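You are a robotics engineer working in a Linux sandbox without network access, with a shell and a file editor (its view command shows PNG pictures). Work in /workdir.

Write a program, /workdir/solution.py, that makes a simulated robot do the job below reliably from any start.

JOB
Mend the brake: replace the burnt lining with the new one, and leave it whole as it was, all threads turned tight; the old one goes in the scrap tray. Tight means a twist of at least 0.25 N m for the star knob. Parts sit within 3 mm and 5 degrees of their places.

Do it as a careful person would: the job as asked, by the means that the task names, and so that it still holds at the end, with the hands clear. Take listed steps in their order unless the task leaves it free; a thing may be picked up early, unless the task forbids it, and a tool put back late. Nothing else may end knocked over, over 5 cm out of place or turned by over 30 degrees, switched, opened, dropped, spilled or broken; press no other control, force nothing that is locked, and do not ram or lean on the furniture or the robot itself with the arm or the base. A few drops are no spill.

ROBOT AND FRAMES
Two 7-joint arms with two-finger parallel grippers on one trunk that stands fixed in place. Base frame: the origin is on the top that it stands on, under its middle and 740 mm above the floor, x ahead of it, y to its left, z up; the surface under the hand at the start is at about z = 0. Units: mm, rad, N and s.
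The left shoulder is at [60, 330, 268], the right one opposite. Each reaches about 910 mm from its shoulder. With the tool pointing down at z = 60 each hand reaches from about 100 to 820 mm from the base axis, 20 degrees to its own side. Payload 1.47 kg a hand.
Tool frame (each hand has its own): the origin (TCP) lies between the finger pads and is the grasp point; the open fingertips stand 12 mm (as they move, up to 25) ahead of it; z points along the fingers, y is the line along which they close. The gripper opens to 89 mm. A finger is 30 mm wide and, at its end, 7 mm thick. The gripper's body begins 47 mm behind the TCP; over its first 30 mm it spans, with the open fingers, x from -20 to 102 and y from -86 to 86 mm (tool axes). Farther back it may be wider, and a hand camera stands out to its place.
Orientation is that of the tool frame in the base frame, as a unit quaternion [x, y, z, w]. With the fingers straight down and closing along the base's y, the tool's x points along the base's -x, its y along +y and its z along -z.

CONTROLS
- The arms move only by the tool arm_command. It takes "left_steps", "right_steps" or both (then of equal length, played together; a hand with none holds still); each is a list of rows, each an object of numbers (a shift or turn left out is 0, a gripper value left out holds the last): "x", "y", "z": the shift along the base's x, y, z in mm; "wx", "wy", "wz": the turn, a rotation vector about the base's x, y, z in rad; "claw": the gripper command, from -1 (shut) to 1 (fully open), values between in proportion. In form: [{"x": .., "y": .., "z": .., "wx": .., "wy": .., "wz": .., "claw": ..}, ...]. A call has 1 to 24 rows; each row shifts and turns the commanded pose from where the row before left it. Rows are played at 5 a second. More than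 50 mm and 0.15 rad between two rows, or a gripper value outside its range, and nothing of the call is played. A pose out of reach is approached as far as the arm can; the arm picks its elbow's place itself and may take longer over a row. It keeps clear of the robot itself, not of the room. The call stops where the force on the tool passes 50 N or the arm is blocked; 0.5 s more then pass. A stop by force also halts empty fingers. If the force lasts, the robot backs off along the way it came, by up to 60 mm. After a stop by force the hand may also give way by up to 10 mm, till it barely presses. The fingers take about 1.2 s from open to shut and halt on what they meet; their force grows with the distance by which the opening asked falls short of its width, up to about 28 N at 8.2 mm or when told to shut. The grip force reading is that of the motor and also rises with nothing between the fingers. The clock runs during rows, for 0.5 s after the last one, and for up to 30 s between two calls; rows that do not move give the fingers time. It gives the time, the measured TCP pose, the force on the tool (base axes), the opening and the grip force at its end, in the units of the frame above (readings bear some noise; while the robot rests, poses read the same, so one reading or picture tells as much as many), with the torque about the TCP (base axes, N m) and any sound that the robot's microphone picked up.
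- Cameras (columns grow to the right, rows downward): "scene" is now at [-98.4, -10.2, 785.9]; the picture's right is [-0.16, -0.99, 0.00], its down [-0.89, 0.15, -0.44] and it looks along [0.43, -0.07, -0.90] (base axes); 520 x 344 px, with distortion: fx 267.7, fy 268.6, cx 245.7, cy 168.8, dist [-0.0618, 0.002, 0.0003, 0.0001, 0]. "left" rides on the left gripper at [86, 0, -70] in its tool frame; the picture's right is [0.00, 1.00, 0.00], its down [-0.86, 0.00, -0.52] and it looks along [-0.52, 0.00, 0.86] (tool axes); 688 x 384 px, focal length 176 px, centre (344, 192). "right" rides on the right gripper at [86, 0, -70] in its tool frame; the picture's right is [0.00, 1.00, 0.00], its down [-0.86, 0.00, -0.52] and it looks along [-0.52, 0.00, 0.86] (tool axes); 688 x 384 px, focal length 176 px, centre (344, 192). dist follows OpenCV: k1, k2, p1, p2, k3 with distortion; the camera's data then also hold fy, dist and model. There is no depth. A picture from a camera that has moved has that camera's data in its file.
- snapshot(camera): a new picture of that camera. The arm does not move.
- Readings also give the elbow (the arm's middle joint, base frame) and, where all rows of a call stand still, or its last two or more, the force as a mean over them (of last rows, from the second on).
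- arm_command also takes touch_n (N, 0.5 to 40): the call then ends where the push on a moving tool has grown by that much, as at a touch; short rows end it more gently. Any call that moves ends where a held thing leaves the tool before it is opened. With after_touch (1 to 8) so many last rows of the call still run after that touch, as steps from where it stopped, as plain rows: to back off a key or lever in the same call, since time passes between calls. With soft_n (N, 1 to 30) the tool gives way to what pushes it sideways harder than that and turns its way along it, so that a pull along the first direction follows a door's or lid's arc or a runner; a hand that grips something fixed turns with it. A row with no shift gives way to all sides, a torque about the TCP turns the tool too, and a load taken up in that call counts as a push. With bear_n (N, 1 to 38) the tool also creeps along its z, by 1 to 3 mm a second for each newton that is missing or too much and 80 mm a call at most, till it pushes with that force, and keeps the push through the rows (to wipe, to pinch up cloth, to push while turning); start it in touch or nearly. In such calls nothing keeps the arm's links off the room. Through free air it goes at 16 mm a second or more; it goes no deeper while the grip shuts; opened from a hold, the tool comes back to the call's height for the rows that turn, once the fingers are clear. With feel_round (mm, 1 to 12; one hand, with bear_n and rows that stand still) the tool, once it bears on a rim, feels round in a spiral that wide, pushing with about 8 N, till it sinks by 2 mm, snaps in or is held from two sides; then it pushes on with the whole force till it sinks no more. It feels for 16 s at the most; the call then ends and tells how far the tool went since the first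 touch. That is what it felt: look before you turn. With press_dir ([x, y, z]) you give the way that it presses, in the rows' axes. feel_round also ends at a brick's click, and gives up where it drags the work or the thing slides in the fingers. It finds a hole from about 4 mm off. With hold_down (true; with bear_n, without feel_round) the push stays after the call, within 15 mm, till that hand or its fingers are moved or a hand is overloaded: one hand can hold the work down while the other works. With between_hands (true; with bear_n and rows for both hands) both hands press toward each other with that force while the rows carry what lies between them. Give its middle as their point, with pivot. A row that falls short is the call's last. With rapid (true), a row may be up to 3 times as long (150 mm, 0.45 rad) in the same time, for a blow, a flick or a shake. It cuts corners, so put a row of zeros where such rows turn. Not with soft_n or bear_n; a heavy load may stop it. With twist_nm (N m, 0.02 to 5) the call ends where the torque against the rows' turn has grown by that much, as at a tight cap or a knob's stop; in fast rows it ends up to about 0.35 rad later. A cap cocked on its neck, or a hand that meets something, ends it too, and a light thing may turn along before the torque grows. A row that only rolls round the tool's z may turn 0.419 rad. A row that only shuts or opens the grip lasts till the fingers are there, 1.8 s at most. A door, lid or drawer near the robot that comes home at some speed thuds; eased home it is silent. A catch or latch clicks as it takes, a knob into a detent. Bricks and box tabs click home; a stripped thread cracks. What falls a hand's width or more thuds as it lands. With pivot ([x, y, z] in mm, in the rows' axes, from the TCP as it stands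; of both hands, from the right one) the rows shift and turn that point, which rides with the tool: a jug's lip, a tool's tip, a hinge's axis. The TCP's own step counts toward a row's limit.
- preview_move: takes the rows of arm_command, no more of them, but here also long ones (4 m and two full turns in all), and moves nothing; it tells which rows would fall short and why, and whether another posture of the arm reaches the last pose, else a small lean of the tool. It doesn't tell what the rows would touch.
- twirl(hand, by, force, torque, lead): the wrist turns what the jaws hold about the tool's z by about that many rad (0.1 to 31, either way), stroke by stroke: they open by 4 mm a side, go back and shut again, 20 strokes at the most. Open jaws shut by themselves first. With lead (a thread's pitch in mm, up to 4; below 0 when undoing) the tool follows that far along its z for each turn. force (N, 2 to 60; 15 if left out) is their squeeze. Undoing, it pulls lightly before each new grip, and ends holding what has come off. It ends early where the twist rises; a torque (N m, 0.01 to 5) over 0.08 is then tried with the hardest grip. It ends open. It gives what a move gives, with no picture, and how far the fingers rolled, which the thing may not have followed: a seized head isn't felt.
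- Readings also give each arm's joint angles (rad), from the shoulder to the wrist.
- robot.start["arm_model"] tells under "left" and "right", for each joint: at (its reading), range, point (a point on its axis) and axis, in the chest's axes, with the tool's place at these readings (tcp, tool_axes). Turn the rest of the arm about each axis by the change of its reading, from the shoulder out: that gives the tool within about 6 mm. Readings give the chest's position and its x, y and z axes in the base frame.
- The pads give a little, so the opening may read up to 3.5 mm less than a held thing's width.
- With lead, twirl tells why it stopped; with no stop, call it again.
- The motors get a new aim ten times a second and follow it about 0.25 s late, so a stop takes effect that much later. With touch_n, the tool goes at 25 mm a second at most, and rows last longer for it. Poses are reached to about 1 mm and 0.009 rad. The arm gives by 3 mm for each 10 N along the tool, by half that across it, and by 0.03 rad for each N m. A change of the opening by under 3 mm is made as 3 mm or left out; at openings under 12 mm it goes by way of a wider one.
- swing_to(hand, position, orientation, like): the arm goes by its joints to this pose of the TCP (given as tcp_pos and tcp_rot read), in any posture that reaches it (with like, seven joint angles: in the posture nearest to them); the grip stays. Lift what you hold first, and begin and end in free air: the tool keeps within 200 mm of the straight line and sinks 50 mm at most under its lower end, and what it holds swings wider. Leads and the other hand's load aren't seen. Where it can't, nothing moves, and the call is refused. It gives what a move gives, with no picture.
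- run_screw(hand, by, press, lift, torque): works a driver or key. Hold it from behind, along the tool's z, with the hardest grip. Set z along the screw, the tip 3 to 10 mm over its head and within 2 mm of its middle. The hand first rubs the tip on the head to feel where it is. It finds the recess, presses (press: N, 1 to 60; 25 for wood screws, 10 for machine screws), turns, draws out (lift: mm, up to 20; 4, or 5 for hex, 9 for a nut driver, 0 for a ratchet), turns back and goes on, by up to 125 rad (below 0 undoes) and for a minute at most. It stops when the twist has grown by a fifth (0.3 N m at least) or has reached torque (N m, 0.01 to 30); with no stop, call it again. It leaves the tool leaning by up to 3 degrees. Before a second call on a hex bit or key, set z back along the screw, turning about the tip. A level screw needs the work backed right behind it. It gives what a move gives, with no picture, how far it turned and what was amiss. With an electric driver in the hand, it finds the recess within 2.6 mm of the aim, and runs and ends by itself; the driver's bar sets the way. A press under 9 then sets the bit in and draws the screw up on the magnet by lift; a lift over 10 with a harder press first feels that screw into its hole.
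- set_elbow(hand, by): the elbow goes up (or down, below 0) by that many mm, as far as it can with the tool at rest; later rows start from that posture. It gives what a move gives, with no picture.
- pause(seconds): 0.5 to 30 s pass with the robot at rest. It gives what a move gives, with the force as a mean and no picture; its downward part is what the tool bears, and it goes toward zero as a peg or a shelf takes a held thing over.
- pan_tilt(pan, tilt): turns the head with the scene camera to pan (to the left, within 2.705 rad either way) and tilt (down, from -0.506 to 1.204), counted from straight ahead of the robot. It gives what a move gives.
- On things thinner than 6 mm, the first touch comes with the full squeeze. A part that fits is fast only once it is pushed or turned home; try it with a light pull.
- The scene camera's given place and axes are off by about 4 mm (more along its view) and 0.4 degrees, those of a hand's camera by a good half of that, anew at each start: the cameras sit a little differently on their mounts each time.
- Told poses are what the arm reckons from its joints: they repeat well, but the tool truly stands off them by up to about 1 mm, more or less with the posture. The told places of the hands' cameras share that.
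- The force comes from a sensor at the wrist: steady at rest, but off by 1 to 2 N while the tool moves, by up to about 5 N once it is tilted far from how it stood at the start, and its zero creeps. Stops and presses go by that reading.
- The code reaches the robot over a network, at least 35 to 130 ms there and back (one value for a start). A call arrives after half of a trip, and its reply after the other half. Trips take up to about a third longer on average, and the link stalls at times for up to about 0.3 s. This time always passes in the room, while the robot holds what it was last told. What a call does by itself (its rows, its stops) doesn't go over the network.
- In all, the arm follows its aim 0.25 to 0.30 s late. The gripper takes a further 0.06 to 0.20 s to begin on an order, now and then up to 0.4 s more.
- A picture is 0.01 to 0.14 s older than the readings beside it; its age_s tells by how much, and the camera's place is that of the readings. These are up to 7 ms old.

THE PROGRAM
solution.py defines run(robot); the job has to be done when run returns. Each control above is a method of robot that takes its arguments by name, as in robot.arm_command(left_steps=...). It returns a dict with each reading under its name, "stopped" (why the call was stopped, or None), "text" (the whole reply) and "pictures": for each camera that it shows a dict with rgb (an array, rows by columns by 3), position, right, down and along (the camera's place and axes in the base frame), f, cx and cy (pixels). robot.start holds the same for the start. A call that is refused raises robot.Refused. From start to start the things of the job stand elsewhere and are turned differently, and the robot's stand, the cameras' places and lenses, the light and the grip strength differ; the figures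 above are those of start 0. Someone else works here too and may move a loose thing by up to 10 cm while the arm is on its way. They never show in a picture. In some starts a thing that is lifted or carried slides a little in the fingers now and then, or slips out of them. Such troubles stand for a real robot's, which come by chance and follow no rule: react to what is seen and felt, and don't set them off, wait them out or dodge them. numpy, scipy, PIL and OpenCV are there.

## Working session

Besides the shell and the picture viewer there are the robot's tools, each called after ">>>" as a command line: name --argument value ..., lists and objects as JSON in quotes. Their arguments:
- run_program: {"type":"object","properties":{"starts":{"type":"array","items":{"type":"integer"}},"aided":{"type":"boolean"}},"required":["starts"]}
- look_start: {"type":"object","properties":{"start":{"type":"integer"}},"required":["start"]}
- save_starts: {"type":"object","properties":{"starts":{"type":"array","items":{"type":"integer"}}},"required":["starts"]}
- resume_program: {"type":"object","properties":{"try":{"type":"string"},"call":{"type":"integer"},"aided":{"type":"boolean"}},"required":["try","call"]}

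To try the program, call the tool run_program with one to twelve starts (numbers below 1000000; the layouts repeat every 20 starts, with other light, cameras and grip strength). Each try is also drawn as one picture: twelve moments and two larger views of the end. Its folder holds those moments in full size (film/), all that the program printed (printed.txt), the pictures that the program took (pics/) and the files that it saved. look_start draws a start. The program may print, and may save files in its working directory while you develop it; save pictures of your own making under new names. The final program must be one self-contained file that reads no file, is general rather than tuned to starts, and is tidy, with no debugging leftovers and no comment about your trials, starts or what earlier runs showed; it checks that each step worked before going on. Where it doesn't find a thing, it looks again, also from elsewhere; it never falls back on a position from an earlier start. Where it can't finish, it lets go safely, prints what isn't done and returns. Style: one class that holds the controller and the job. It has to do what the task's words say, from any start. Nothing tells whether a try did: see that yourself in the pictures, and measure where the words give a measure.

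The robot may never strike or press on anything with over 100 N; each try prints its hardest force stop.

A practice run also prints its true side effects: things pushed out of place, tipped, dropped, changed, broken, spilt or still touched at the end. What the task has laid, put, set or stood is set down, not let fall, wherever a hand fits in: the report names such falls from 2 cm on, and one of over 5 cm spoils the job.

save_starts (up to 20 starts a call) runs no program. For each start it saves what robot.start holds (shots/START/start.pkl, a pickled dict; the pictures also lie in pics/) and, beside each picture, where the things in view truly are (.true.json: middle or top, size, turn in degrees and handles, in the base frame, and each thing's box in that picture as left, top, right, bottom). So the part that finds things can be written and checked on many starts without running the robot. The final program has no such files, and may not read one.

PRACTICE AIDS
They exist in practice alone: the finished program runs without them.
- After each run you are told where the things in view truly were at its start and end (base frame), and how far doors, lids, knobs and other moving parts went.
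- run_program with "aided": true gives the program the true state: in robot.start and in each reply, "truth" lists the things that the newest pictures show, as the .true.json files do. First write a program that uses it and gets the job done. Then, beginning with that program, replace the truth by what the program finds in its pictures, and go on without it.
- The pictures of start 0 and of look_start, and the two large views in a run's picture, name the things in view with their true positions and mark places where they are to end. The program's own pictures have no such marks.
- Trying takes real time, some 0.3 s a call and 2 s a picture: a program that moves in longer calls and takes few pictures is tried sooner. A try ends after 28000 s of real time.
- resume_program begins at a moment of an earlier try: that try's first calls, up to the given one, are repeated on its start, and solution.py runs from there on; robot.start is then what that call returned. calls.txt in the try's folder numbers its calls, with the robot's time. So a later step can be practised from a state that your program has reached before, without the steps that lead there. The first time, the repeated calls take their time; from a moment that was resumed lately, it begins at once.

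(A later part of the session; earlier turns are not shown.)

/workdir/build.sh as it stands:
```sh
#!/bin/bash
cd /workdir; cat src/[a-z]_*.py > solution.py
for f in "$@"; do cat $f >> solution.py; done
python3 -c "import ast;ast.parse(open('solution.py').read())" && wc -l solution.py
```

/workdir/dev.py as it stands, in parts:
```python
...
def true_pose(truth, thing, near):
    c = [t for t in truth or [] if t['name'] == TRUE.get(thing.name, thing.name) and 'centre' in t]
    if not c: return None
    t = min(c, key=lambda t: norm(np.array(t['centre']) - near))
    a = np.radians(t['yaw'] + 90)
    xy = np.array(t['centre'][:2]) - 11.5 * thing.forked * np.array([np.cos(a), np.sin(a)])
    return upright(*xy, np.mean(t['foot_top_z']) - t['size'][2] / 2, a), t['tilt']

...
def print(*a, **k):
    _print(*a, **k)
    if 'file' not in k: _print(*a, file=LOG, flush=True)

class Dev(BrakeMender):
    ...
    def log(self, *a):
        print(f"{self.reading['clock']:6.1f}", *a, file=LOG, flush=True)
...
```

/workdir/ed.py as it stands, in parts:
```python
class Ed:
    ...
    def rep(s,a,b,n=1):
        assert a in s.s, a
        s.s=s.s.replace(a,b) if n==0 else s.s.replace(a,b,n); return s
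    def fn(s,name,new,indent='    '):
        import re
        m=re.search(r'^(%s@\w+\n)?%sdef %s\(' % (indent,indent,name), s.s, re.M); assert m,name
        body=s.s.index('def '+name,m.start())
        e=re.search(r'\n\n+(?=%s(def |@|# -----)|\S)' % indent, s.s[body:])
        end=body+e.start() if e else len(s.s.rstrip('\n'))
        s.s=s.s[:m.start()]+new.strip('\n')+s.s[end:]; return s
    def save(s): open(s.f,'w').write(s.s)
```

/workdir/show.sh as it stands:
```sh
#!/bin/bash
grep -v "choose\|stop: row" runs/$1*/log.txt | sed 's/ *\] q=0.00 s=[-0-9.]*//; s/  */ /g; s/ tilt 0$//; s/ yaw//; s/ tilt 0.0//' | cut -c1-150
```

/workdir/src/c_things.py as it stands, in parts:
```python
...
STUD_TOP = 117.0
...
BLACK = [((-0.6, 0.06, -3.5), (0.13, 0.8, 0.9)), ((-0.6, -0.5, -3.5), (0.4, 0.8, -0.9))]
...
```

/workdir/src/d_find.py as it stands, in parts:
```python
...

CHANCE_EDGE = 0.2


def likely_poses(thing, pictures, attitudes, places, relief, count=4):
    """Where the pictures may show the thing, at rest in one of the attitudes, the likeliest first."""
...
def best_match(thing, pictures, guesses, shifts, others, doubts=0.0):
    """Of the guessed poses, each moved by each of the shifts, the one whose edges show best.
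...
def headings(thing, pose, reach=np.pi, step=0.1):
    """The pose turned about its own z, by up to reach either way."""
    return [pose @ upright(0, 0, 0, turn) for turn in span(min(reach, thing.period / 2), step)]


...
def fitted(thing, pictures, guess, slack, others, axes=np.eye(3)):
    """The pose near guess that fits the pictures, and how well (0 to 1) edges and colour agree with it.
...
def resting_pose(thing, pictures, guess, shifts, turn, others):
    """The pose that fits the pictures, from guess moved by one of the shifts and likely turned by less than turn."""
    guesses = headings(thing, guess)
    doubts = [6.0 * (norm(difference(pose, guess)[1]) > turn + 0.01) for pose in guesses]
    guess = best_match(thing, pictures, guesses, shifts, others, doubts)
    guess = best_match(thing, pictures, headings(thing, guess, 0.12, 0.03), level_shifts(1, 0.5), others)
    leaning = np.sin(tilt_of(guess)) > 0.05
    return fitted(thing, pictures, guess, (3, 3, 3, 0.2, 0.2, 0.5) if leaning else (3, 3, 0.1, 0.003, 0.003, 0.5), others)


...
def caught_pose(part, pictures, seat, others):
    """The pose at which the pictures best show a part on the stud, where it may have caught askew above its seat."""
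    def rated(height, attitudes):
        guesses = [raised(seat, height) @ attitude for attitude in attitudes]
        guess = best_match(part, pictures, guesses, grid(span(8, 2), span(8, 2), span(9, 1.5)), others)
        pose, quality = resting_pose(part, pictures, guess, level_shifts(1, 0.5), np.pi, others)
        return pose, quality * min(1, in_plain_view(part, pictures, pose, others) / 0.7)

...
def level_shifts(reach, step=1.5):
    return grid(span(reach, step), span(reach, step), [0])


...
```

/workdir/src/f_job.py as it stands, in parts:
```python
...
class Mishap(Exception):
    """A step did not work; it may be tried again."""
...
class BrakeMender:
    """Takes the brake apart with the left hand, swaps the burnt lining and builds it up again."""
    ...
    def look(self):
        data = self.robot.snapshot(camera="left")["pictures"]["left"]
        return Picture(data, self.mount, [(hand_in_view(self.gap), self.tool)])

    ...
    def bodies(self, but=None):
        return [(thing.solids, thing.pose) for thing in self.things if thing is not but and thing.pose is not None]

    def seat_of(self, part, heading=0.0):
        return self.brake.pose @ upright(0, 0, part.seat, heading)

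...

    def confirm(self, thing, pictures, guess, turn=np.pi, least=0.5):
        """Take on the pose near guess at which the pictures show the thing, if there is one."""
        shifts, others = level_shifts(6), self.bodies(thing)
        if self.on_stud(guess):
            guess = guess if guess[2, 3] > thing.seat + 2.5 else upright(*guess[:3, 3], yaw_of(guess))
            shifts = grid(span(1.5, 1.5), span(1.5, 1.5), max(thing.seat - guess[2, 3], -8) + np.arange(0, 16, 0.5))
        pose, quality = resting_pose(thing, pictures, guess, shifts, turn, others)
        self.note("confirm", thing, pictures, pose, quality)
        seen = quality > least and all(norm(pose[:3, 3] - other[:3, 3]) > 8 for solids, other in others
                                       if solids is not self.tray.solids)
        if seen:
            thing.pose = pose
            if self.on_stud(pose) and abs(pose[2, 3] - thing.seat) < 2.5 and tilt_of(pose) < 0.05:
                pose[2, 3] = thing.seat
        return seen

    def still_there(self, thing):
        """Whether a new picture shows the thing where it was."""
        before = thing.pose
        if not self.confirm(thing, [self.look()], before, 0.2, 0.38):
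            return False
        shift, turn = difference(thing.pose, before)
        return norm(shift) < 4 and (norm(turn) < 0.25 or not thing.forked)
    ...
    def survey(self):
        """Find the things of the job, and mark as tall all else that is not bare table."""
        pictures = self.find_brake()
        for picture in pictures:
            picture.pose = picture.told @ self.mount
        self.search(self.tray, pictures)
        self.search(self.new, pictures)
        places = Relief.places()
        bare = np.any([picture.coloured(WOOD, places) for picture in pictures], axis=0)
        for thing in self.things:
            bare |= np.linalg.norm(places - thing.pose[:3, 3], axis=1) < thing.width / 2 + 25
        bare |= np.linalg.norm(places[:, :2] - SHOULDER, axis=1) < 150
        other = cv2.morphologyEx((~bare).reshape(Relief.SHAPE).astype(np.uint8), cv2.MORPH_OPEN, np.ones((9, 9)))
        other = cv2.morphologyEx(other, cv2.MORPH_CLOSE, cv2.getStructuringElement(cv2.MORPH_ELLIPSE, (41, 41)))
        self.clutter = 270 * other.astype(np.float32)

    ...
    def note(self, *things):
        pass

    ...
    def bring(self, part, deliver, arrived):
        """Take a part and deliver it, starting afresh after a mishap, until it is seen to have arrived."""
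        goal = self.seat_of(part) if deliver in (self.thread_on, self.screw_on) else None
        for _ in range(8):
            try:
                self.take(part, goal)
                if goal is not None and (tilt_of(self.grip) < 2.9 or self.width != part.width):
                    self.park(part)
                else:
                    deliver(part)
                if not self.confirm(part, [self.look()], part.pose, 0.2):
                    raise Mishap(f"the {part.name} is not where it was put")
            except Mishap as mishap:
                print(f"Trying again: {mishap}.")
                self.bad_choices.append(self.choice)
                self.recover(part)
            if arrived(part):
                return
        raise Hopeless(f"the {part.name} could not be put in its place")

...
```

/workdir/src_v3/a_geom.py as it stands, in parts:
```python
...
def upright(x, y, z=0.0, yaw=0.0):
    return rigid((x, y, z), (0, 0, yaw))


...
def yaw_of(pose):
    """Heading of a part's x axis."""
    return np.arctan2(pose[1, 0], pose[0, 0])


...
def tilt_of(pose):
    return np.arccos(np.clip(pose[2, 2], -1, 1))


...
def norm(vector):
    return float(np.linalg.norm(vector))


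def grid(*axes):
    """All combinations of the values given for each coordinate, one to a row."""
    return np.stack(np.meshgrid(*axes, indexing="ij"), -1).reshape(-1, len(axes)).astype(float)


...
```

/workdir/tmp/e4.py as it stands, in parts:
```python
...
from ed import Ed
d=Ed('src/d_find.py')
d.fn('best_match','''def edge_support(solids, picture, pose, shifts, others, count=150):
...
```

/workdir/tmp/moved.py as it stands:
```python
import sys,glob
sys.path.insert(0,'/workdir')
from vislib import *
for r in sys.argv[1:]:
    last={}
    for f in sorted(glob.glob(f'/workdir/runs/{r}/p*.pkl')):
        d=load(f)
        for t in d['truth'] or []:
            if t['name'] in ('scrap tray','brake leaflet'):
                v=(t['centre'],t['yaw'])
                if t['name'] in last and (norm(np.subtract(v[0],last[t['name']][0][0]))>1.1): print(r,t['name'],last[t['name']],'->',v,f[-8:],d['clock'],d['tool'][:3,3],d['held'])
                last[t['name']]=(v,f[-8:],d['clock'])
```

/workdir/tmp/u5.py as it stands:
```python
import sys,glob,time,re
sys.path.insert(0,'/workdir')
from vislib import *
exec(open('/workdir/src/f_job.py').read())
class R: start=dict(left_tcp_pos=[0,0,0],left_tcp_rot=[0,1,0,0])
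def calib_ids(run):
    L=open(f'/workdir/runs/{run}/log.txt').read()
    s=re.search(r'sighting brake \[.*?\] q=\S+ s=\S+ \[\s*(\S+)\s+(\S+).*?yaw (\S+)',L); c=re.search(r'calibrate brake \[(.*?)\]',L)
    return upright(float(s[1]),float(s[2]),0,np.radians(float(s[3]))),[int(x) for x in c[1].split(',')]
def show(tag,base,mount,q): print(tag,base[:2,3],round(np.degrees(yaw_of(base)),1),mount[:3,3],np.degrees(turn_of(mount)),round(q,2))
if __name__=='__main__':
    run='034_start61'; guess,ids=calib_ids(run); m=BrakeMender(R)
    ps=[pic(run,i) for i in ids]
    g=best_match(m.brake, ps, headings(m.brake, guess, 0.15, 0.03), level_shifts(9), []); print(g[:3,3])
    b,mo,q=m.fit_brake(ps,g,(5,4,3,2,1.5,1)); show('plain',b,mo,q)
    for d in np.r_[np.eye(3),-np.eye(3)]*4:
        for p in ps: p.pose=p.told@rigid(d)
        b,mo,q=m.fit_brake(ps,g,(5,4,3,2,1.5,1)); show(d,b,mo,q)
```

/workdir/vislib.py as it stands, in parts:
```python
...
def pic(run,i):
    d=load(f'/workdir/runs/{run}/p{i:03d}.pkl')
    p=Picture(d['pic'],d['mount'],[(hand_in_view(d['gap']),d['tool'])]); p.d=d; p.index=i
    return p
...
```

View /workdir/tmp/u8.png

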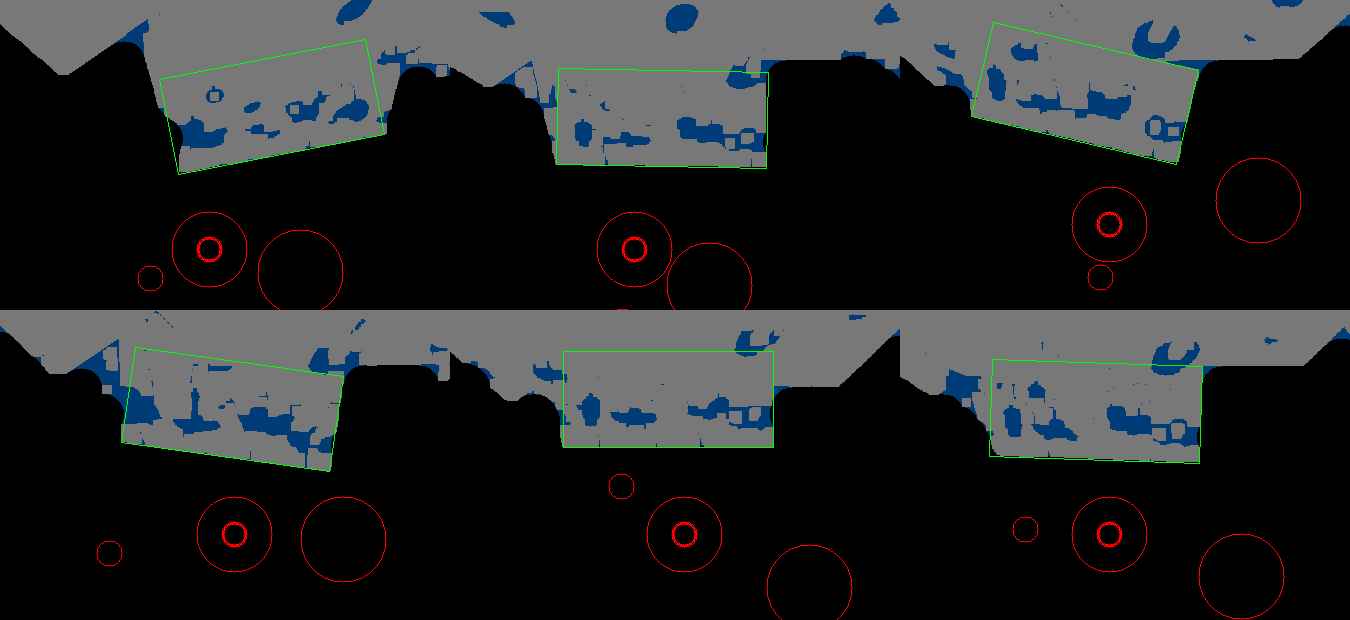

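```bash
cd /workdir; cat > tmp/e6.py <<'E'
import sys; sys.path.insert(0,'/workdir')
from ed import Ed
e=Ed('src/f_job.py')
e.rep('(41, 41)','(61, 61)')
e.fn('confirm','''    def confirm(self, thing, pictures, guess, turn=np.pi, least=0.5):
        """Take on the pose near guess at which the pictures show the thing, if there is one."""
        on_stud, others = self.on_stud(guess), self.bodies(thing)
        if on_stud and abs(guess[2, 3] - thing.seat) < 2.5 and tilt_of(guess) < 0.06:
            guess = upright(*guess[:2, 3], thing.seat, yaw_of(guess))
        pose, quality = resting_pose(thing, pictures, guess, level_shifts(1.5 if on_stud else 6), turn, others)
        self.note("confirm", thing, pictures, pose, quality)
        seen = quality > least and all(norm(pose[:3, 3] - other[:3, 3]) > 8 for solids, other in others
                                       if solids is not self.tray.solids)
        if seen:
            thing.pose = pose
        return seen

    def check_delivery(self, part):
        """Make sure that a new picture shows the part where it was put; on the stud, at what height."""
        pictures, guess = [self.look()], part.pose
        if self.on_stud(guess):
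            seats = headings(part, self.seat_of(part, yaw_of(guess) - yaw_of(self.brake.pose)), 0.2)
            guess = best_match(part, pictures, seats, grid([0], [0], np.arange(0, STUD_TOP + 3 - part.seat, 0.5)), self.bodies(part))
        if not self.confirm(part, pictures, guess, 0.2):
            raise Mishap(f"the {part.name} is not where it was put")
''')
e.rep('''                if not self.confirm(part, [self.look()], part.pose, 0.2):
                    raise Mishap(f"the {part.name} is not where it was put")
            except''','''                self.check_delivery(part)
            except''')
e.save()
d=Ed('src/d_find.py')
d.rep('''    leaning = np.sin(tilt_of(guess)) > 0.05
    return fitted(thing, pictures, guess, (3, 3, 3, 0.2, 0.2, 0.5) if leaning else (3, 3, 0.1, 0.003, 0.003, 0.5), others)''','''    tell_lean = np.sin(tilt_of(guess)) > 0.05 and len(pictures) > 1
    return fitted(thing, pictures, guess, FREE if tell_lean else LEVEL, others)''')
d.rep('''CHANCE_EDGE = 0.2
''','''CHANCE_EDGE = 0.2
# How far a fit may shift and turn a thing: every way, or only as on a level top.
FREE, LEVEL = (3, 3, 3, 0.2, 0.2, 0.5), (3, 3, 0.1, 0.003, 0.003, 0.5)
''')
d.rep('''        pose, quality = resting_pose(part, pictures, guess, level_shifts(1, 0.5), np.pi, others)
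''','''        guess, _ = resting_pose(part, pictures, guess, level_shifts(1, 0.5), np.pi, others)
        pose, quality = fitted(part, pictures, guess, FREE, others)
''').save()
E
python3 tmp/e6.py; cat > tmp/u7.py <<'E'
exec(open('/workdir/tmp/u5.py').read().split("if __name__")[0])
def case(a):
    run,name,ids=a
    m=BrakeMender(R); m.stack[0].name='burnt lining'; m.stack[0].colour=BLACK
    ps=[pic(run,i) for i in ids]
    for t in m.things: t.pose=ps[0].d['poses'][t.name]
    part=[t for t in m.things if t.name==name][0]; Q=[]
    m.note=lambda *a:Q.append(a[-1])
    tp=true_pose(ps[0].d['truth'],part,m.brake.pose[:3,3]+[0,0,70])
    ok=m.confirm(part,ps,caught_pose(part,ps,m.seat_of(part),m.bodies(part)))
    on=tp is not None and norm(tp[0][:2,3]-m.brake.pose[:2,3])<20
    return f"{run[4:]} {name[:6]} q={Q[-1]:.2f} "+(f"{part.pose[2,3]:.1f} t{np.degrees(tilt_of(part.pose)):.0f} y{np.degrees(yaw_of(part.pose)):.0f}" if ok else '-')+(f" | {tp[0][2,3]} t{tp[1]} y{np.degrees(yaw_of(tp[0])):.0f}" if on else ' | off')
C=[]
for f in sorted(glob.glob('/workdir/runs/035_*/log.txt')):
    L=open(f).read()
    for n,ids in re.findall(r'FIND_ON_STUD (.*)\n(?:.*stop.*\n)*.*confirm .*? \[([\d, ]+)\]',L): C.append((f.split('/')[-2],n,[int(x) for x in ids.split(',')]))
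from multiprocessing import Pool
with Pool(2) as P:
    for x in P.imap(case,C): print(x,flush=True)
E
OMP_NUM_THREADS=1 timeout 570 python3 tmp/u7.py
```

```text
start61 spring q=0.84 87.1 t11 y1 | 86.0 t12 y11
start61 upper  q=0.83 64.0 t0 y-2 | 64.0 t0 y-2
start61 upper  q=0.82 66.3 t6 y-12 | 67.0 t5 y-12
start61 brake  q=0.93 51.0 t0 y-0 | 51.0 t0 y-1
start61 brake  q=0.92 51.0 t0 y0 | 51.0 t0 y0
start61 brake  q=0.91 66.6 t20 y0 | 66.0 t20 y-4
start61 burnt  q=0.82 62.5 t35 y-7 | 62.5 t34 y-2
start65 spring q=0.72 75.0 t0 y-1 | 75.0 t0 y7
start65 spring q=0.75 87.7 t11 y0 | 86.5 t10 y8
start65 upper  q=0.72 64.0 t0 y0 | 64.0 t0 y1
start65 upper  q=0.70 66.3 t6 y-6 | 67.0 t5 y-6
start65 brake  q=0.84 51.0 t0 y1 | 51.0 t0 y0
start65 brake  q=0.81 70.5 t6 y-35 | 70.0 t7 y-125
start65 burnt  q=0.73 63.2 t26 y-2 | 66.0 t25 y-7
start70 spring q=0.82 75.0 t0 y-1 | 75.0 t0 y0
start70 spring q=0.79 75.0 t0 y1 | 75.0 t0 y-6
start70 spring q=0.28 - | off
start70 upper  q=0.78 64.0 t0 y-0 | 64.0 t0 y0
start70 upper  q=0.80 64.0 t0 y-1 | 64.0 t0 y-1
start70 upper  q=0.80 64.0 t0 y-1 | 64.0 t0 y-1
start70 upper  q=0.79 64.0 t0 y1 | 64.0 t0 y1
start70 brake  q=0.93 51.0 t0 y0 | 51.0 t0 y0
start70 brake  q=0.91 66.2 t17 y1 | 65.5 t18 y-89
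start70 brake  q=0.89 51.0 t0 y2 | 51.0 t0 y-90
start70 burnt  q=0.80 61.9 t34 y7 | 62.5 t34 y2
start70 burnt  q=0.81 62.8 t36 y0 | 63.0 t35 y4
start70 burnt  q=0.81 62.7 t33 y26 | 67.0 t33 y17
start72 spring q=0.88 86.9 t9 y-4 | 86.0 t9 y4
start72 upper  q=0.83 64.0 t0 y-51 | 64.0 t0 y-51
start72 upper  q=0.85 64.0 t0 y-52 | 64.0 t0 y-52
start72 upper  q=0.82 64.0 t0 y-60 | 64.0 t0 y-60
start72 brake  q=0.95 51.0 t0 y-1 | 51.0 t0 y0
start72 brake  q=0.90 64.8 t16 y-0 | 64.5 t17 y90
start72 burnt  q=0.83 62.4 t34 y-1 | 63.0 t34 y-5
start73 spring q=0.35 - | off
start73 upper  q=0.83 64.0 t0 y-36 | 64.0 t0 y-36
start73 upper  q=0.80 64.0 t0 y-49 | 64.0 t0 y-49
start73 upper  q=0.83 64.0 t0 y-27 | 64.0 t0 y-27
start73 brake  q=0.92 51.0 t0 y1 | 51.0 t0 y0
start73 brake  q=0.90 65.7 t18 y-0 | 66.0 t20 y90
start73 brake  q=0.92 51.0 t0 y0 | 51.0 t0 y91
start73 burnt  q=0.80 61.3 t33 y-15 | 64.5 t33 y-5
start73 burnt  q=0.76 62.2 t36 y31 | 57.5 t35 y42
start73 burnt  q=0.81 62.9 t32 y26 | 59.0 t33 y18
```

```bash
cd /workdir; ./build.sh dev.py; rm -rf src_v3; cp -r src src_v3
```

```text
1590 solution.py
```

>>> run_program --starts '[70,71,72,73,74,75,76,77,78,79,61,65]' --aided true

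```text
start 70: the program ran to its end; ended at 550 s after 329 calls; force stops 0; side effects: none; picture: runs/036_start70/film.png
truly, at the start (base frame, mm): lining middle [268.0, 143.0, 6.0], turned 127.0 degrees; brake disc middle [310.0, 50.0, 58.0], turned -90.0 degrees; lining middle [322.0, 50.0, 69.0], turned -90.0 degrees; spring plate middle [310.0, 50.0, 91.0], turned -90.0 degrees; star knob middle [310.0, 50.0, 119.0], turned -90.0 degrees; burnt lining middle [322.0, 50.0, 46.0], turned -90.0 degrees; scrap top [202.0, -193.0, 4.0], turned -87.0 degrees; scrap tray middle [202.0, -193.0, 13.0], turned -87.0 degrees; brake leaflet middle [690.0, -4.0, 133.0], turned -93.0 degrees
truly, at the end (base frame, mm): lining middle [321.0, 50.0, 46.0], turned -89.0 degrees; brake disc middle [310.0, 50.0, 57.0], turned -2.0 degrees; lining middle [322.0, 50.0, 69.0], turned -90.0 degrees; spring plate middle [310.0, 49.0, 91.0], turned -87.0 degrees; star knob middle [310.0, 50.0, 119.0], turned 88.0 degrees; burnt lining middle [202.0, -194.0, 10.0], turned -155.0 degrees; scrap top [202.0, -193.0, 4.0], turned -87.0 degrees; scrap tray middle [202.0, -193.0, 13.0], turned -87.0 degrees
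The brake is mended.
mount [-0.3   1.56  0.26] [ 0.16 -0.12 -0.08] pictures 49 cpu 46

start 71: the program ran to its end; ended at 590 s after 348 calls; force stops 0; side effects: none; picture: runs/036_start71/film.png
truly, at the start (base frame, mm): lining middle [327.0, 181.0, 6.0], turned 130.0 degrees; brake disc middle [310.0, 50.0, 58.0], turned -90.0 degrees; lining middle [322.0, 50.0, 69.0], turned -90.0 degrees; spring plate middle [310.0, 50.0, 91.0], turned -90.0 degrees; star knob middle [310.0, 50.0, 119.0], turned -90.0 degrees; burnt lining middle [322.0, 50.0, 46.0], turned -90.0 degrees; scrap top [308.0, -149.0, 4.0], turned -124.0 degrees; scrap tray middle [308.0, -149.0, 13.0], turned -124.0 degrees; brake leaflet middle [620.0, -53.0, 133.0], turned -84.0 degrees
truly, at the end (base frame, mm): lining middle [320.0, 50.0, 46.0], turned -90.0 degrees; brake disc middle [310.0, 50.0, 57.0], turned 91.0 degrees; lining middle [322.0, 50.0, 69.0], turned -90.0 degrees; spring plate middle [311.0, 50.0, 91.0], turned -107.0 degrees; star knob middle [310.0, 50.0, 119.0], turned 93.0 degrees; burnt lining middle [308.0, -151.0, 10.0], turned -124.0 degrees; scrap top [308.0, -149.0, 4.0], turned -124.0 degrees; scrap tray middle [308.0, -149.0, 13.0], turned -124.0 degrees; brake leaflet middle [620.0, -53.0, 133.0], turned -84.0 degrees
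Trying again: the new lining slipped out of the fingers.
The brake is mended.
mount [-0.1   2.39  3.22] [0.43 0.05 0.01] pictures 52 cpu 55

start 72: the program ran to its end; ended at 647 s after 368 calls; force stops 0; side effects: none; picture: runs/036_start72/film.png
truly, at the start (base frame, mm): lining middle [209.0, 369.0, 6.0], turned -63.0 degrees; brake disc middle [260.0, 50.0, 58.0], turned -90.0 degrees; lining middle [272.0, 50.0, 69.0], turned -90.0 degrees; spring plate middle [260.0, 50.0, 91.0], turned -90.0 degrees; star knob middle [260.0, 50.0, 119.0], turned -90.0 degrees; burnt lining middle [272.0, 50.0, 46.0], turned -90.0 degrees; scrap top [224.0, -209.0, 4.0], turned -113.0 degrees; brake leaflet middle [541.0, -54.0, 133.0], turned -90.0 degrees
truly, at the end (base frame, mm): lining middle [271.0, 51.0, 46.0], turned -91.0 degrees; brake disc middle [260.0, 50.0, 57.0], turned 90.0 degrees; lining middle [270.0, 50.0, 69.0], turned -90.0 degrees; spring plate middle [260.0, 49.0, 91.0], turned -91.0 degrees; star knob middle [260.0, 50.0, 119.0], turned 81.0 degrees; burnt lining middle [223.0, -209.0, 10.0], turned 179.0 degrees; scrap top [224.0, -209.0, 4.0], turned -113.0 degrees; brake leaflet middle [541.0, -54.0, 133.0], turned -90.0 degrees; scrap tray middle [224.0, -209.0, 13.0], turned -113.0 degrees
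Trying again: the upper lining slipped out of the fingers.
Trying again: the new lining slipped out of the fingers.
The brake is mended.
mount [ 0.32  1.62 -0.9 ] [0.17 0.2  0.11] pictures 57 cpu 66

start 73: the program ran to its end; ended at 637 s after 364 calls; force stops 0; side effects: none; picture: runs/036_start73/film.png
truly, at the start (base frame, mm): lining middle [333.0, 169.0, 6.0], turned 140.0 degrees; brake disc middle [310.0, 50.0, 58.0], turned -90.0 degrees; lining middle [322.0, 50.0, 69.0], turned -90.0 degrees; spring plate middle [310.0, 50.0, 91.0], turned -90.0 degrees; star knob middle [310.0, 50.0, 119.0], turned -90.0 degrees; burnt lining middle [322.0, 50.0, 46.0], turned -90.0 degrees; scrap top [384.0, -162.0, 4.0], turned -58.0 degrees; scrap tray middle [384.0, -162.0, 13.0], turned -58.0 degrees; brake leaflet middle [629.0, 105.0, 133.0], turned -99.0 degrees
truly, at the end (base frame, mm): lining middle [321.0, 50.0, 46.0], turned -91.0 degrees; brake disc middle [310.0, 50.0, 57.0], turned -92.0 degrees; lining middle [322.0, 50.0, 69.0], turned -90.0 degrees; spring plate middle [311.0, 49.0, 91.0], turned -59.0 degrees; star knob middle [310.0, 50.0, 119.0], turned 95.0 degrees; burnt lining middle [384.0, -162.0, 10.0], turned 122.0 degrees; scrap top [384.0, -162.0, 4.0], turned -58.0 degrees; scrap tray middle [384.0, -162.0, 13.0], turned -58.0 degrees; brake leaflet middle [629.0, 105.0, 133.0], turned -99.0 degrees
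Trying again: the brake disc slipped out of the fingers.
Trying again: the new lining slipped out of the fingers.
The brake is mended.
mount [1.63 2.53 0.81] [ 0.35 -0.14 -0.1 ] pictures 57 cpu 59

start 74: the program ran to its end; ended at 576 s after 339 calls; force stops 0; side effects: none; picture: runs/036_start74/film.png
truly, at the start (base frame, mm): lining middle [171.0, 241.0, 6.0], turned 21.0 degrees; brake disc middle [310.0, 50.0, 58.0], turned -90.0 degrees; lining middle [322.0, 50.0, 69.0], turned -90.0 degrees; spring plate middle [310.0, 50.0, 91.0], turned -90.0 degrees; star knob middle [310.0, 50.0, 119.0], turned -90.0 degrees; burnt lining middle [322.0, 50.0, 46.0], turned -90.0 degrees; scrap top [315.0, -266.0, 4.0], turned -111.0 degrees; brake leaflet middle [602.0, -58.0, 133.0], turned -104.0 degrees; scrap tray middle [315.0, -266.0, 13.0], turned -111.0 degrees
truly, at the end (base frame, mm): lining middle [321.0, 50.0, 46.0], turned -90.0 degrees; brake disc middle [310.0, 50.0, 57.0], turned -1.0 degrees; lining middle [322.0, 50.0, 69.0], turned -90.0 degrees; spring plate middle [311.0, 49.0, 91.0], turned -89.0 degrees; star knob middle [310.0, 50.0, 119.0], turned 81.0 degrees; burnt lining middle [315.0, -266.0, 10.0], turned -21.0 degrees; scrap top [315.0, -266.0, 4.0], turned -111.0 degrees; brake leaflet middle [602.0, -58.0, 133.0], turned -104.0 degrees
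The brake is mended.
mount [-1.46  2.92 -3.83] [0.13 0.13 0.07] pictures 50 cpu 54

start 75: the program ran to its end; ended at 542 s after 313 calls; force stops 0; side effects: none; picture: runs/036_start75/film.png
truly, at the start (base frame, mm): lining middle [451.0, 112.0, 6.0], turned 155.0 degrees; brake disc middle [310.0, 50.0, 58.0], turned -90.0 degrees; lining middle [322.0, 50.0, 69.0], turned -90.0 degrees; spring plate middle [310.0, 50.0, 91.0], turned -90.0 degrees; star knob middle [310.0, 50.0, 119.0], turned -90.0 degrees; burnt lining middle [322.0, 50.0, 46.0], turned -90.0 degrees; scrap top [239.0, -112.0, 4.0], turned -118.0 degrees; brake leaflet middle [659.0, 181.0, 133.0], turned -97.0 degrees; scrap tray middle [239.0, -112.0, 13.0], turned -118.0 degrees
truly, at the end (base frame, mm): lining middle [321.0, 50.0, 46.0], turned -90.0 degrees; brake disc middle [310.0, 50.0, 57.0], turned -1.0 degrees; lining middle [322.0, 50.0, 69.0], turned -90.0 degrees; spring plate middle [310.0, 50.0, 91.0], turned -104.0 degrees; star knob middle [310.0, 50.0, 119.0], turned 77.0 degrees; burnt lining middle [239.0, -113.0, 10.0], turned -118.0 degrees; scrap top [239.0, -112.0, 4.0], turned -118.0 degrees; scrap tray middle [239.0, -112.0, 13.0], turned -118.0 degrees
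The brake is mended.
mount [ 1.61 -0.59  0.29] [-0.08  0.11  0.06] pictures 47 cpu 46

start 76: the program ran to its end; ended at 613 s after 338 calls; force stops 0; side effects: none; picture: runs/036_start76/film.png
truly, at the start (base frame, mm): lining middle [261.0, 235.0, 6.0], turned 103.0 degrees; brake disc middle [310.0, 50.0, 58.0], turned -90.0 degrees; lining middle [322.0, 50.0, 69.0], turned -90.0 degrees; spring plate middle [310.0, 50.0, 91.0], turned -90.0 degrees; star knob middle [310.0, 50.0, 119.0], turned -90.0 degrees; burnt lining middle [322.0, 50.0, 46.0], turned -90.0 degrees; scrap top [289.0, -231.0, 4.0], turned -78.0 degrees; brake leaflet middle [575.0, 4.0, 133.0], turned -109.0 degrees; scrap tray middle [289.0, -231.0, 13.0], turned -78.0 degrees
truly, at the end (base frame, mm): lining middle [321.0, 50.0, 46.0], turned -90.0 degrees; brake disc middle [310.0, 50.0, 57.0], turned 179.0 degrees; lining middle [321.0, 50.0, 69.0], turned -90.0 degrees; spring plate middle [310.0, 49.0, 91.0], turned -104.0 degrees; star knob middle [310.0, 50.0, 119.0], turned 84.0 degrees; burnt lining middle [289.0, -232.0, 10.0], turned -168.0 degrees; scrap top [289.0, -231.0, 4.0], turned -78.0 degrees; brake leaflet middle [575.0, 4.0, 133.0], turned -109.0 degrees; scrap tray middle [289.0, -231.0, 13.0], turned -78.0 degrees
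Trying again: the new lining slipped out of the fingers.
The brake is mended.
mount [ 0.29  2.92 -4.16] [0.22 0.07 0.03] pictures 51 cpu 58

start 77: the program ran to its end; ended at 701 s after 407 calls; force stops 0; side effects: none; picture: runs/036_start77/film.png
truly, at the start (base frame, mm): lining middle [154.0, 241.0, 6.0], turned -36.0 degrees; brake disc middle [310.0, 50.0, 58.0], turned -90.0 degrees; lining middle [322.0, 50.0, 69.0], turned -90.0 degrees; spring plate middle [310.0, 50.0, 91.0], turned -90.0 degrees; star knob middle [310.0, 50.0, 119.0], turned -90.0 degrees; burnt lining middle [322.0, 50.0, 46.0], turned -90.0 degrees; scrap top [214.0, -167.0, 4.0], turned -96.0 degrees; brake leaflet middle [624.0, 61.0, 133.0], turned -103.0 degrees; scrap tray middle [214.0, -167.0, 13.0], turned -96.0 degrees
truly, at the end (base frame, mm): lining middle [320.0, 50.0, 46.0], turned -89.0 degrees; brake disc middle [310.0, 50.0, 57.0], turned -90.0 degrees; lining middle [321.0, 49.0, 69.0], turned -90.0 degrees; spring plate middle [311.0, 49.0, 91.0], turned -26.0 degrees; star knob middle [310.0, 50.0, 119.0], turned -168.0 degrees; burnt lining middle [216.0, -168.0, 10.0], turned 179.0 degrees; scrap top [214.0, -167.0, 4.0], turned -96.0 degrees; brake leaflet middle [626.0, 61.0, 133.0], turned -103.0 degrees; scrap tray middle [214.0, -167.0, 13.0], turned -96.0 degrees
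Trying again: the spring plate slipped out of the fingers.
Trying again: the spring plate slipped out of the fingers.
Trying again: the spring plate is not where it was put.
Trying again: the spring plate is not where it was.
The brake is mended.
mount [ 2.19  0.74 -4.18] [0.23 0.05 0.06] pictures 69 cpu 86

start 78: the program ran to its end; ended at 608 s after 347 calls; force stops 0; side effects: none; picture: runs/036_start78/film.png
truly, at the start (base frame, mm): lining middle [200.0, 266.0, 6.0], turned 8.0 degrees; brake disc middle [310.0, 150.0, 58.0], turned -90.0 degrees; lining middle [322.0, 150.0, 69.0], turned -90.0 degrees; spring plate middle [310.0, 150.0, 91.0], turned -90.0 degrees; star knob middle [310.0, 150.0, 119.0], turned -90.0 degrees; burnt lining middle [322.0, 150.0, 46.0], turned -90.0 degrees; scrap top [366.0, -163.0, 4.0], turned -127.0 degrees; brake leaflet middle [582.0, 214.0, 133.0], turned -75.0 degrees; scrap tray middle [366.0, -163.0, 13.0], turned -127.0 degrees
truly, at the end (base frame, mm): lining middle [320.0, 150.0, 46.0], turned -90.0 degrees; brake disc middle [310.0, 150.0, 57.0], turned -91.0 degrees; lining middle [321.0, 150.0, 69.0], turned -90.0 degrees; spring plate middle [310.0, 149.0, 91.0], turned -89.0 degrees; star knob middle [310.0, 150.0, 119.0], turned 68.0 degrees; burnt lining middle [368.0, -164.0, 10.0], turned 165.0 degrees; scrap top [366.0, -163.0, 4.0], turned -127.0 degrees; brake leaflet middle [582.0, 214.0, 133.0], turned -75.0 degrees
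The brake is mended.
mount [ 2.61 -1.14 -5.61] [0.02 0.18 0.12] pictures 51 cpu 52

start 79: the program ran to its end; ended at 582 s after 339 calls; force stops 0; side effects: none; picture: runs/036_start79/film.png
truly, at the start (base frame, mm): lining middle [403.0, 138.0, 6.0], turned -35.0 degrees; brake disc middle [310.0, 150.0, 58.0], turned -90.0 degrees; lining middle [322.0, 150.0, 69.0], turned -90.0 degrees; spring plate middle [310.0, 150.0, 91.0], turned -90.0 degrees; star knob middle [310.0, 150.0, 119.0], turned -90.0 degrees; burnt lining middle [322.0, 150.0, 46.0], turned -90.0 degrees; scrap top [301.0, -140.0, 4.0], turned -114.0 degrees; scrap tray middle [301.0, -140.0, 13.0], turned -114.0 degrees; brake leaflet middle [640.0, 201.0, 133.0], turned -77.0 degrees
truly, at the end (base frame, mm): lining middle [321.0, 150.0, 46.0], turned -90.0 degrees; brake disc middle [310.0, 150.0, 57.0], turned -91.0 degrees; lining middle [321.0, 150.0, 69.0], turned -90.0 degrees; spring plate middle [311.0, 149.0, 91.0], turned -61.0 degrees; star knob middle [310.0, 150.0, 119.0], turned 77.0 degrees; burnt lining middle [301.0, -142.0, 10.0], turned 179.0 degrees; scrap top [301.0, -140.0, 4.0], turned -114.0 degrees; brake leaflet middle [640.0, 201.0, 133.0], turned -77.0 degrees
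The brake is mended.
mount [2.49 1.96 1.17] [0.18 0.01 0.01] pictures 49 cpu 48

start 61: the program ran to its end; ended at 560 s after 329 calls; force stops 0; side effects: none; picture: runs/036_start61/film.png
truly, at the start (base frame, mm): lining middle [279.0, 207.0, 6.0], turned 61.0 degrees; brake disc middle [310.0, 50.0, 58.0], turned -90.0 degrees; lining middle [322.0, 50.0, 69.0], turned -90.0 degrees; spring plate middle [310.0, 50.0, 91.0], turned -90.0 degrees; star knob middle [310.0, 50.0, 119.0], turned -90.0 degrees; burnt lining middle [322.0, 50.0, 46.0], turned -90.0 degrees; scrap top [454.0, -218.0, 4.0], turned -73.0 degrees; scrap tray middle [454.0, -218.0, 13.0], turned -73.0 degrees; brake leaflet middle [642.0, 112.0, 133.0], turned -104.0 degrees
truly, at the end (base frame, mm): lining middle [320.0, 50.0, 46.0], turned -91.0 degrees; brake disc middle [310.0, 50.0, 57.0], turned -89.0 degrees; lining middle [322.0, 50.0, 69.0], turned -90.0 degrees; spring plate middle [310.0, 50.0, 91.0], turned -64.0 degrees; star knob middle [310.0, 50.0, 119.0], turned 82.0 degrees; burnt lining middle [454.0, -217.0, 10.0], turned 107.0 degrees; scrap top [454.0, -218.0, 4.0], turned -73.0 degrees; brake leaflet middle [642.0, 112.0, 133.0], turned -104.0 degrees
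The brake is mended.
mount [ 4.44  0.39 -3.36] [ 0.74 -0.05 -0.04] pictures 47 cpu 46

start 65: the program ran to its end; ended at 611 s after 345 calls; force stops 0; side effects: none; picture: runs/036_start65/film.png
truly, at the start (base frame, mm): lining middle [181.0, 319.0, 6.0], turned -133.0 degrees; brake disc middle [310.0, 100.0, 58.0], turned -90.0 degrees; lining middle [322.0, 100.0, 69.0], turned -90.0 degrees; spring plate middle [310.0, 100.0, 91.0], turned -90.0 degrees; star knob middle [310.0, 100.0, 119.0], turned -90.0 degrees; burnt lining middle [322.0, 100.0, 46.0], turned -90.0 degrees; scrap top [230.0, -153.0, 4.0], turned -104.0 degrees; scrap tray middle [230.0, -153.0, 13.0], turned -104.0 degrees; brake leaflet middle [645.0, 89.0, 133.0], turned -79.0 degrees; wrapped toilet roll middle [742.0, 630.0, 49.0], turned -5.0 degrees
truly, at the end (base frame, mm): lining middle [321.0, 100.0, 46.0], turned -90.0 degrees; brake disc middle [310.0, 100.0, 57.0], turned -91.0 degrees; lining middle [322.0, 101.0, 69.0], turned -90.0 degrees; spring plate middle [310.0, 99.0, 91.0], turned -90.0 degrees; star knob middle [310.0, 100.0, 119.0], turned 79.0 degrees; burnt lining middle [230.0, -154.0, 10.0], turned -171.0 degrees; scrap top [230.0, -153.0, 4.0], turned -104.0 degrees; brake leaflet middle [645.0, 89.0, 133.0], turned -79.0 degrees; scrap tray middle [230.0, -153.0, 13.0], turned -104.0 degrees
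The brake is mended.
mount [-0.42  0.61 -0.55] [0.19 0.1  0.06] pictures 50 cpu 47
```

```bash
cd /workdir; python3 tmp/moved.py $(cd runs; ls -d 036_*); grep -h twists runs/036_*/log.txt | sed 's/star knob.*//' | cut -c1-170; ./show.sh 036_start77 | awk '/slipped/{f=1} f' | grep -v "sighting\|base brake" | cut -c1-135 | head -70
```

```text
036_start77 brake leaflet (([624.0, 61.0, 133.0], -103.0), 'p022.pkl', 250.0) -> ([626.0, 61.0, 133.0], -103.0) p023.pkl 264.2 [352.3 -84.6 177.6] None
 554.5   twists [0.0, 0.0, 0.12, 0.15, 0.12, 0.18, 0.16, 0.15, 0.23, 0.16, 0.13, 0.19, 0.26, 0.34, 0.5, 0.37, 0.46] 
 606.4   twists [0.0, 0.0, 0.07, 0.06, 0.14, -0.03, 0.13, 0.11, 0.06, 0.26, 0.15, 0.29, 0.33, 0.45, 0.49] 
 545.4   twists [0.0, 0.0, 0.13, 0.18, 0.2, 0.11, 0.34, 0.22, 0.25, 0.48, 0.45] 
 584.8   twists [0.0, 0.0, 0.15, 0.17, 0.16, 0.2, 0.24, 0.22, 0.19, 0.28, 0.35, 0.33, 0.56, 0.49] 
 642.4   twists [0.0, 0.0, 0.05, 0.21, 0.22, 0.08, 0.18, 0.14, 0.39, 0.38, 0.43, 0.36, 0.5] 
 632.4   twists [0.0, 0.0, 0.15, 0.25, 0.28, 0.21, 0.39, 0.39, 0.42, 0.45] 
 570.7   twists [0.0, 0.0, 0.2, 0.19, 0.25, 0.21, 0.27, 0.35, 0.45, 0.44] 
 537.5   twists [0.0, 0.0, 0.18, 0.0, 0.05, 0.05, 0.33, 0.4, 0.35, 0.49, 0.47] 
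 608.0   twists [0.0, 0.0, 0.11, 0.15, 0.18, 0.18, 0.23, 0.26, 0.31, 0.33, 0.26, 0.37, 0.32, 0.43, 0.58] 
 697.4   twists [0.0, 0.0, 0.11, 0.14, 0.09, 0.12, 0.13, 0.22, 0.22, 0.31, 0.28, 0.32, 0.43, 0.45] 
 603.3   twists [0.0, 0.0, 0.18, 0.1, -0.01, 0.29, 0.06, 0.16, 0.47, 0.38, 0.57] 
 577.8   twists [0.0, 0.0, 0.04, 0.1, 0.1, 0.12, 0.07, 0.09, 0.17, 0.17, 0.18, 0.26, 0.28, 0.37, 0.47, 0.47] 
Trying again: the spring plate slipped out of the fingers.
 218.3 TAKE_STOCK spring plate
 224.9 confirm star knob [17, 18] q=0.84 s=0.2 [311.3 182.4 -0. ] -101.1 | err [ 1.3 -0.6 -0. ] -0.1
 224.9 FIND_ON_STUD spring plate
 235.7 confirm spring plate [19, 20, 21] q=0.66 s=-0.7 [310.3 49.3 75. ] -2.8 | err [-0.7 -0.7 0. ] 0.0
 235.7 TAKE spring plate
 250.0 confirm spring plate [22] q=0.71 s=-0.1 [310.3 49.4 75. ] -2.6 | err [-0.7 -0.6 0. ] 0.0
 258.9 PARK spring plate
Trying again: the spring plate slipped out of the fingers.
 260.8 TAKE_STOCK spring plate
 268.4 SEARCH spring plate
 279.3 confirm spring plate [25, 26] q=0.66 s=-0.1 [376.1 -22.5 24.6] 45.4 tilt 110.4 | err [-7.9 11.5 20.1] 0.0 tilt 109
 279.3 TAKE spring plate
 284.9 confirm spring plate [27] q=0.49 s=-0.1 [375.7 -21.3 24.6] 43.6 tilt 110.4 | err [-8.3 12.7 20.1] 0.0 tilt 109
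 292.2 PARK spring plate
 297.0 gauge spring plate [28] q=0.51 s=-0.1 [443.3 50.5 64.1] -14.4 tilt 53.3 | err [-1.7 11.5 6.1] 0.0 tilt 52
 301.6 down spring plate [ [442.2 50.4 18.6] -14.6 tilt 52.9 | err [-1.8 11.4 6.1] -0.0 tilt 52 F [0.3, 0.2, 0.4] T [0.01, 0.02, 0.05]
 304.0 confirm spring plate [29] q=0.04 s=0.0 [435.2 57.6 19.1] -4.8 tilt 53.1 | err [-6.8 -3.4 19.1] 0.0
Trying again: the spring plate is not where it was put.
 304.0 TAKE_STOCK spring plate
 311.7 confirm spring plate [30, 31] q=0.16 s=0.0 [440.9 57.6 18.6] -13.8 tilt 49.6 | err [-1.1 -3.4 18.6] -0.0
 311.7 SEARCH spring plate
 323.0 confirm spring plate [32, 33] q=0.64 s=-0.0 [441.7 59.8 2. ] -5.0 tilt 1.9 | err [-0.3 -1.2 2. ] -0.0
 323.0 TAKE upper lining
 329.2 confirm upper lining [34] q=0.68 s=-0.0 [310.7 49.9 64. ] -0.7 | err [ 0.2 -0.1 0. ] -0.7
 338.8 PARK upper lining
 341.5 gauge upper lining [35] q=0.76 s=0.0 [350.8 -85.7 45.7] 0.3 tilt 0.1 | err [-0.7 -0.7 -0.3] 0.3
 346.2 down upper lining [ [351.8 -84.3 -0.1] -0.7 tilt 0.1 | err [-0.7 -0.5 -0.1] 0.3 tilt 0 F [0.2, -0.2, 0.7] T [0.06, 0.04, 0.0]
 348.4 confirm upper lining [36] q=0.70 s=-0.1 [352.4 -84.9 0. ] -1.2 | err [-0.1 -1.1 0. ] -0.2
 348.4 TAKE brake disc
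 351.7 confirm brake disc [37] q=0.76 s=-0.1 [309.5 48.7 51. ] -0.9 | err [-0.5 -1.3 0. ] -0.9
 361.5 PARK brake disc
 364.0 gauge brake disc [38] q=0.75 s=-0.0 [194.5 49.8 45.1] -21.1 tilt 0.1 | err [-0.5 -1.2 0.1] 0.9
 368.5 down brake disc [ [194. 50.3 0.4] -23.4 tilt 0.2 | err [ 0. -0.7 -0.1] 1.6 tilt 0 F [-0.4, -0.1, -1.3] T [0.01, -0.04, -0.01]
 370.7 confirm brake disc [39] q=0.70 s=-0.4 [193.8 50.2 0. ] -28.1 | err [-0.2 -0.8 0. ] -3.1
 370.7 TAKE burnt lining
 374.4 confirm burnt lining [40] q=0.57 s=0.3 [310.4 48.9 40. ] 0.1 | err [-0.1 -1.1 -0. ] 0.1
 384.8 SCRAP burnt lining
 390.3 confirm scrap tray [41] q=0.88 s=0.0 [ 213. -167.3 -0. ] 83.8 tilt 0.1 | err [-1. -0.3 -0. ] -0.2
 390.3 gauge burnt lining [42] q=0.76 s=0.1 [ 216.5 -156.6 68.2] -95.7 | err [-0.7 -0.1 -0.8] 0.3
 395.1 down burnt lining [ [ 215.4 -157.1 4.7] -95.7 | err [-0.8 -0.6 0.7] -4.7 tilt 0 F [-0.7, 0.1, 0.9] T [0.04, -0.05, 0.04]
 397.4 confirm burnt lining [43] q=0.80 s=-0.1 [ 216.1 -157.9 4. ] -91.2 tilt 0.1 | err [-0.1 -1.4 -0. ] -0.2
 397.4 TAKE new lining
 407.6 confirm new lining [44] q=0.80 s=-0.1 [147.1 230.4 -0. ] 53.4 | err [-0.2 -1.3 -0. ] -0.6
 415.3 PARK new lining
 419.2 gauge new lining [45] q=0.72 s=-0.1 [411.8 168. 45.9] 53.2 tilt 0.2 | err [ 0.6 -1.7 -0.1] -0.8
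 423.9 down new lining [ [412. 168.6 -0. ] 53.2 tilt 0.1 | err [-0.3 -1.1 -0. ] -0.8 tilt 0 F [-0.9, -1.0, 0.6] T [0.13, -0.08, -0.04]
 426.1 confirm new lining [46] q=0.83 s=-0.0 [412. 168.1 0. ] 53.7 | err [-0.2 -1.6 0. ] -0.3
 426.1 TAKE new lining
 430.5 confirm new lining [47] q=0.74 s=0.1 [411.2 167.8 -0. ] 53.8 | err [-1. -1.9 -0. ] -0.2
 438.2 THREAD_ON new lining
 441.6 gauge new lining [48] q=0.65 s=-0.0 [311.2 48.9 131.6] -0.7 tilt 0.3 | err [-1.3 -0.1 -0.4] -0.7
 443.0 aligned new lining [ [310.2 48.9 122.5] -0.3 tilt 0.2 | err [-1.3 0.1 -0. ] -1.3 tilt 0 F [-0.2, -0.5, 0.0] T [0.08, -0.01, -0.0
 446.0 gauge new lining [49] q=0.71 s=-0.0 [310.4 48.2 74.3] -0.1 tilt 0.2 | err [-1.1 -0.6 -0.2] -1.1
 447.4 aligned new lining [ [309.4 49.1 75.8] -0.1 tilt 0.2 | err [-1.1 -0.7 -0.2] -1.1 tilt 0 F [-0.2, -0.4, -0.3] T [0.06, -0.01, -0.
 451.0 down new lining [ [309.3 49.5 46.8] -0.1 tilt 0.2 | err [-0.2 -0.3 -0.2] -1.1 tilt 0 F [-0.1, -0.4, 0.3] T [0.06, 0.0, -0.01]
 453.2 confirm new lining [50] q=0.69 s=0.1 [308.6 49.6 40. ] 0.3 | err [ 0.1 -0.2 -0. ] -0.7
 453.2 TAKE brake disc
 456.7 confirm brake disc [51] q=0.73 s=-0.1 [193.8 50.1 0. ] -25.2 | err [-0.2 -0.9 0. ] -0.2
 464.1 THREAD_ON brake disc
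 467.0 gauge brake disc [52] q=0.92 s=-0.2 [309.2 48.9 130.9] 0.4 tilt 0.1 | err [-0.8 -1.1 -0.1] 0.4
 468.3 aligned brake disc [ [309.9 48.9 123.3] -0.2 tilt 0.1 | err [-1.1 -1.1 0.3] -0.2 tilt 0 F [0.0, -0.3, -1.1] T [0.06, 0.01, -0.01
 471.5 gauge brake disc [53] q=0.74 s=-0.0 [310. 49.2 75.4] -0.2 tilt 0.1 | err [-1. -0.8 -0.6] -0.2
 471.5 aligned brake disc [ [310. 49.2 75.4] -0.2 tilt 0.1 | err [-1. -0.8 -0.6] -0.2 tilt 0 F [-0.5, -0.1, -0.8] T [0.02, -0.07, 0.0]
 475.8 down brake disc [ [309.6 49.4 51.1] -0.2 tilt 0.1 | err [-0.4 -0.6 0.1] -0.2 tilt 0 F [-0.5, -0.1, -0.8] T [0.02, -0.07, 0.0]
 477.9 confirm brake disc [54] q=0.69 s=-0.0 [309.8 48.9 51. ] -0.4 | err [-0.2 -1.1 0. ] -0.4
 477.9 TAKE upper lining
 481.1 confirm upper lining [55] q=0.73 s=0.1 [351.9 -84.4 -0. ] -1.5 | err [-0.6 -0.6 -0. ] -0.5
 489.1 THREAD_ON upper lining
 491.9 gauge upper lining [56] q=0.72 s=0.1 [310.2 48.7 131.6] 0.5 tilt 0.2 | err [-0.3 -1.1 0.1] -0.5
```

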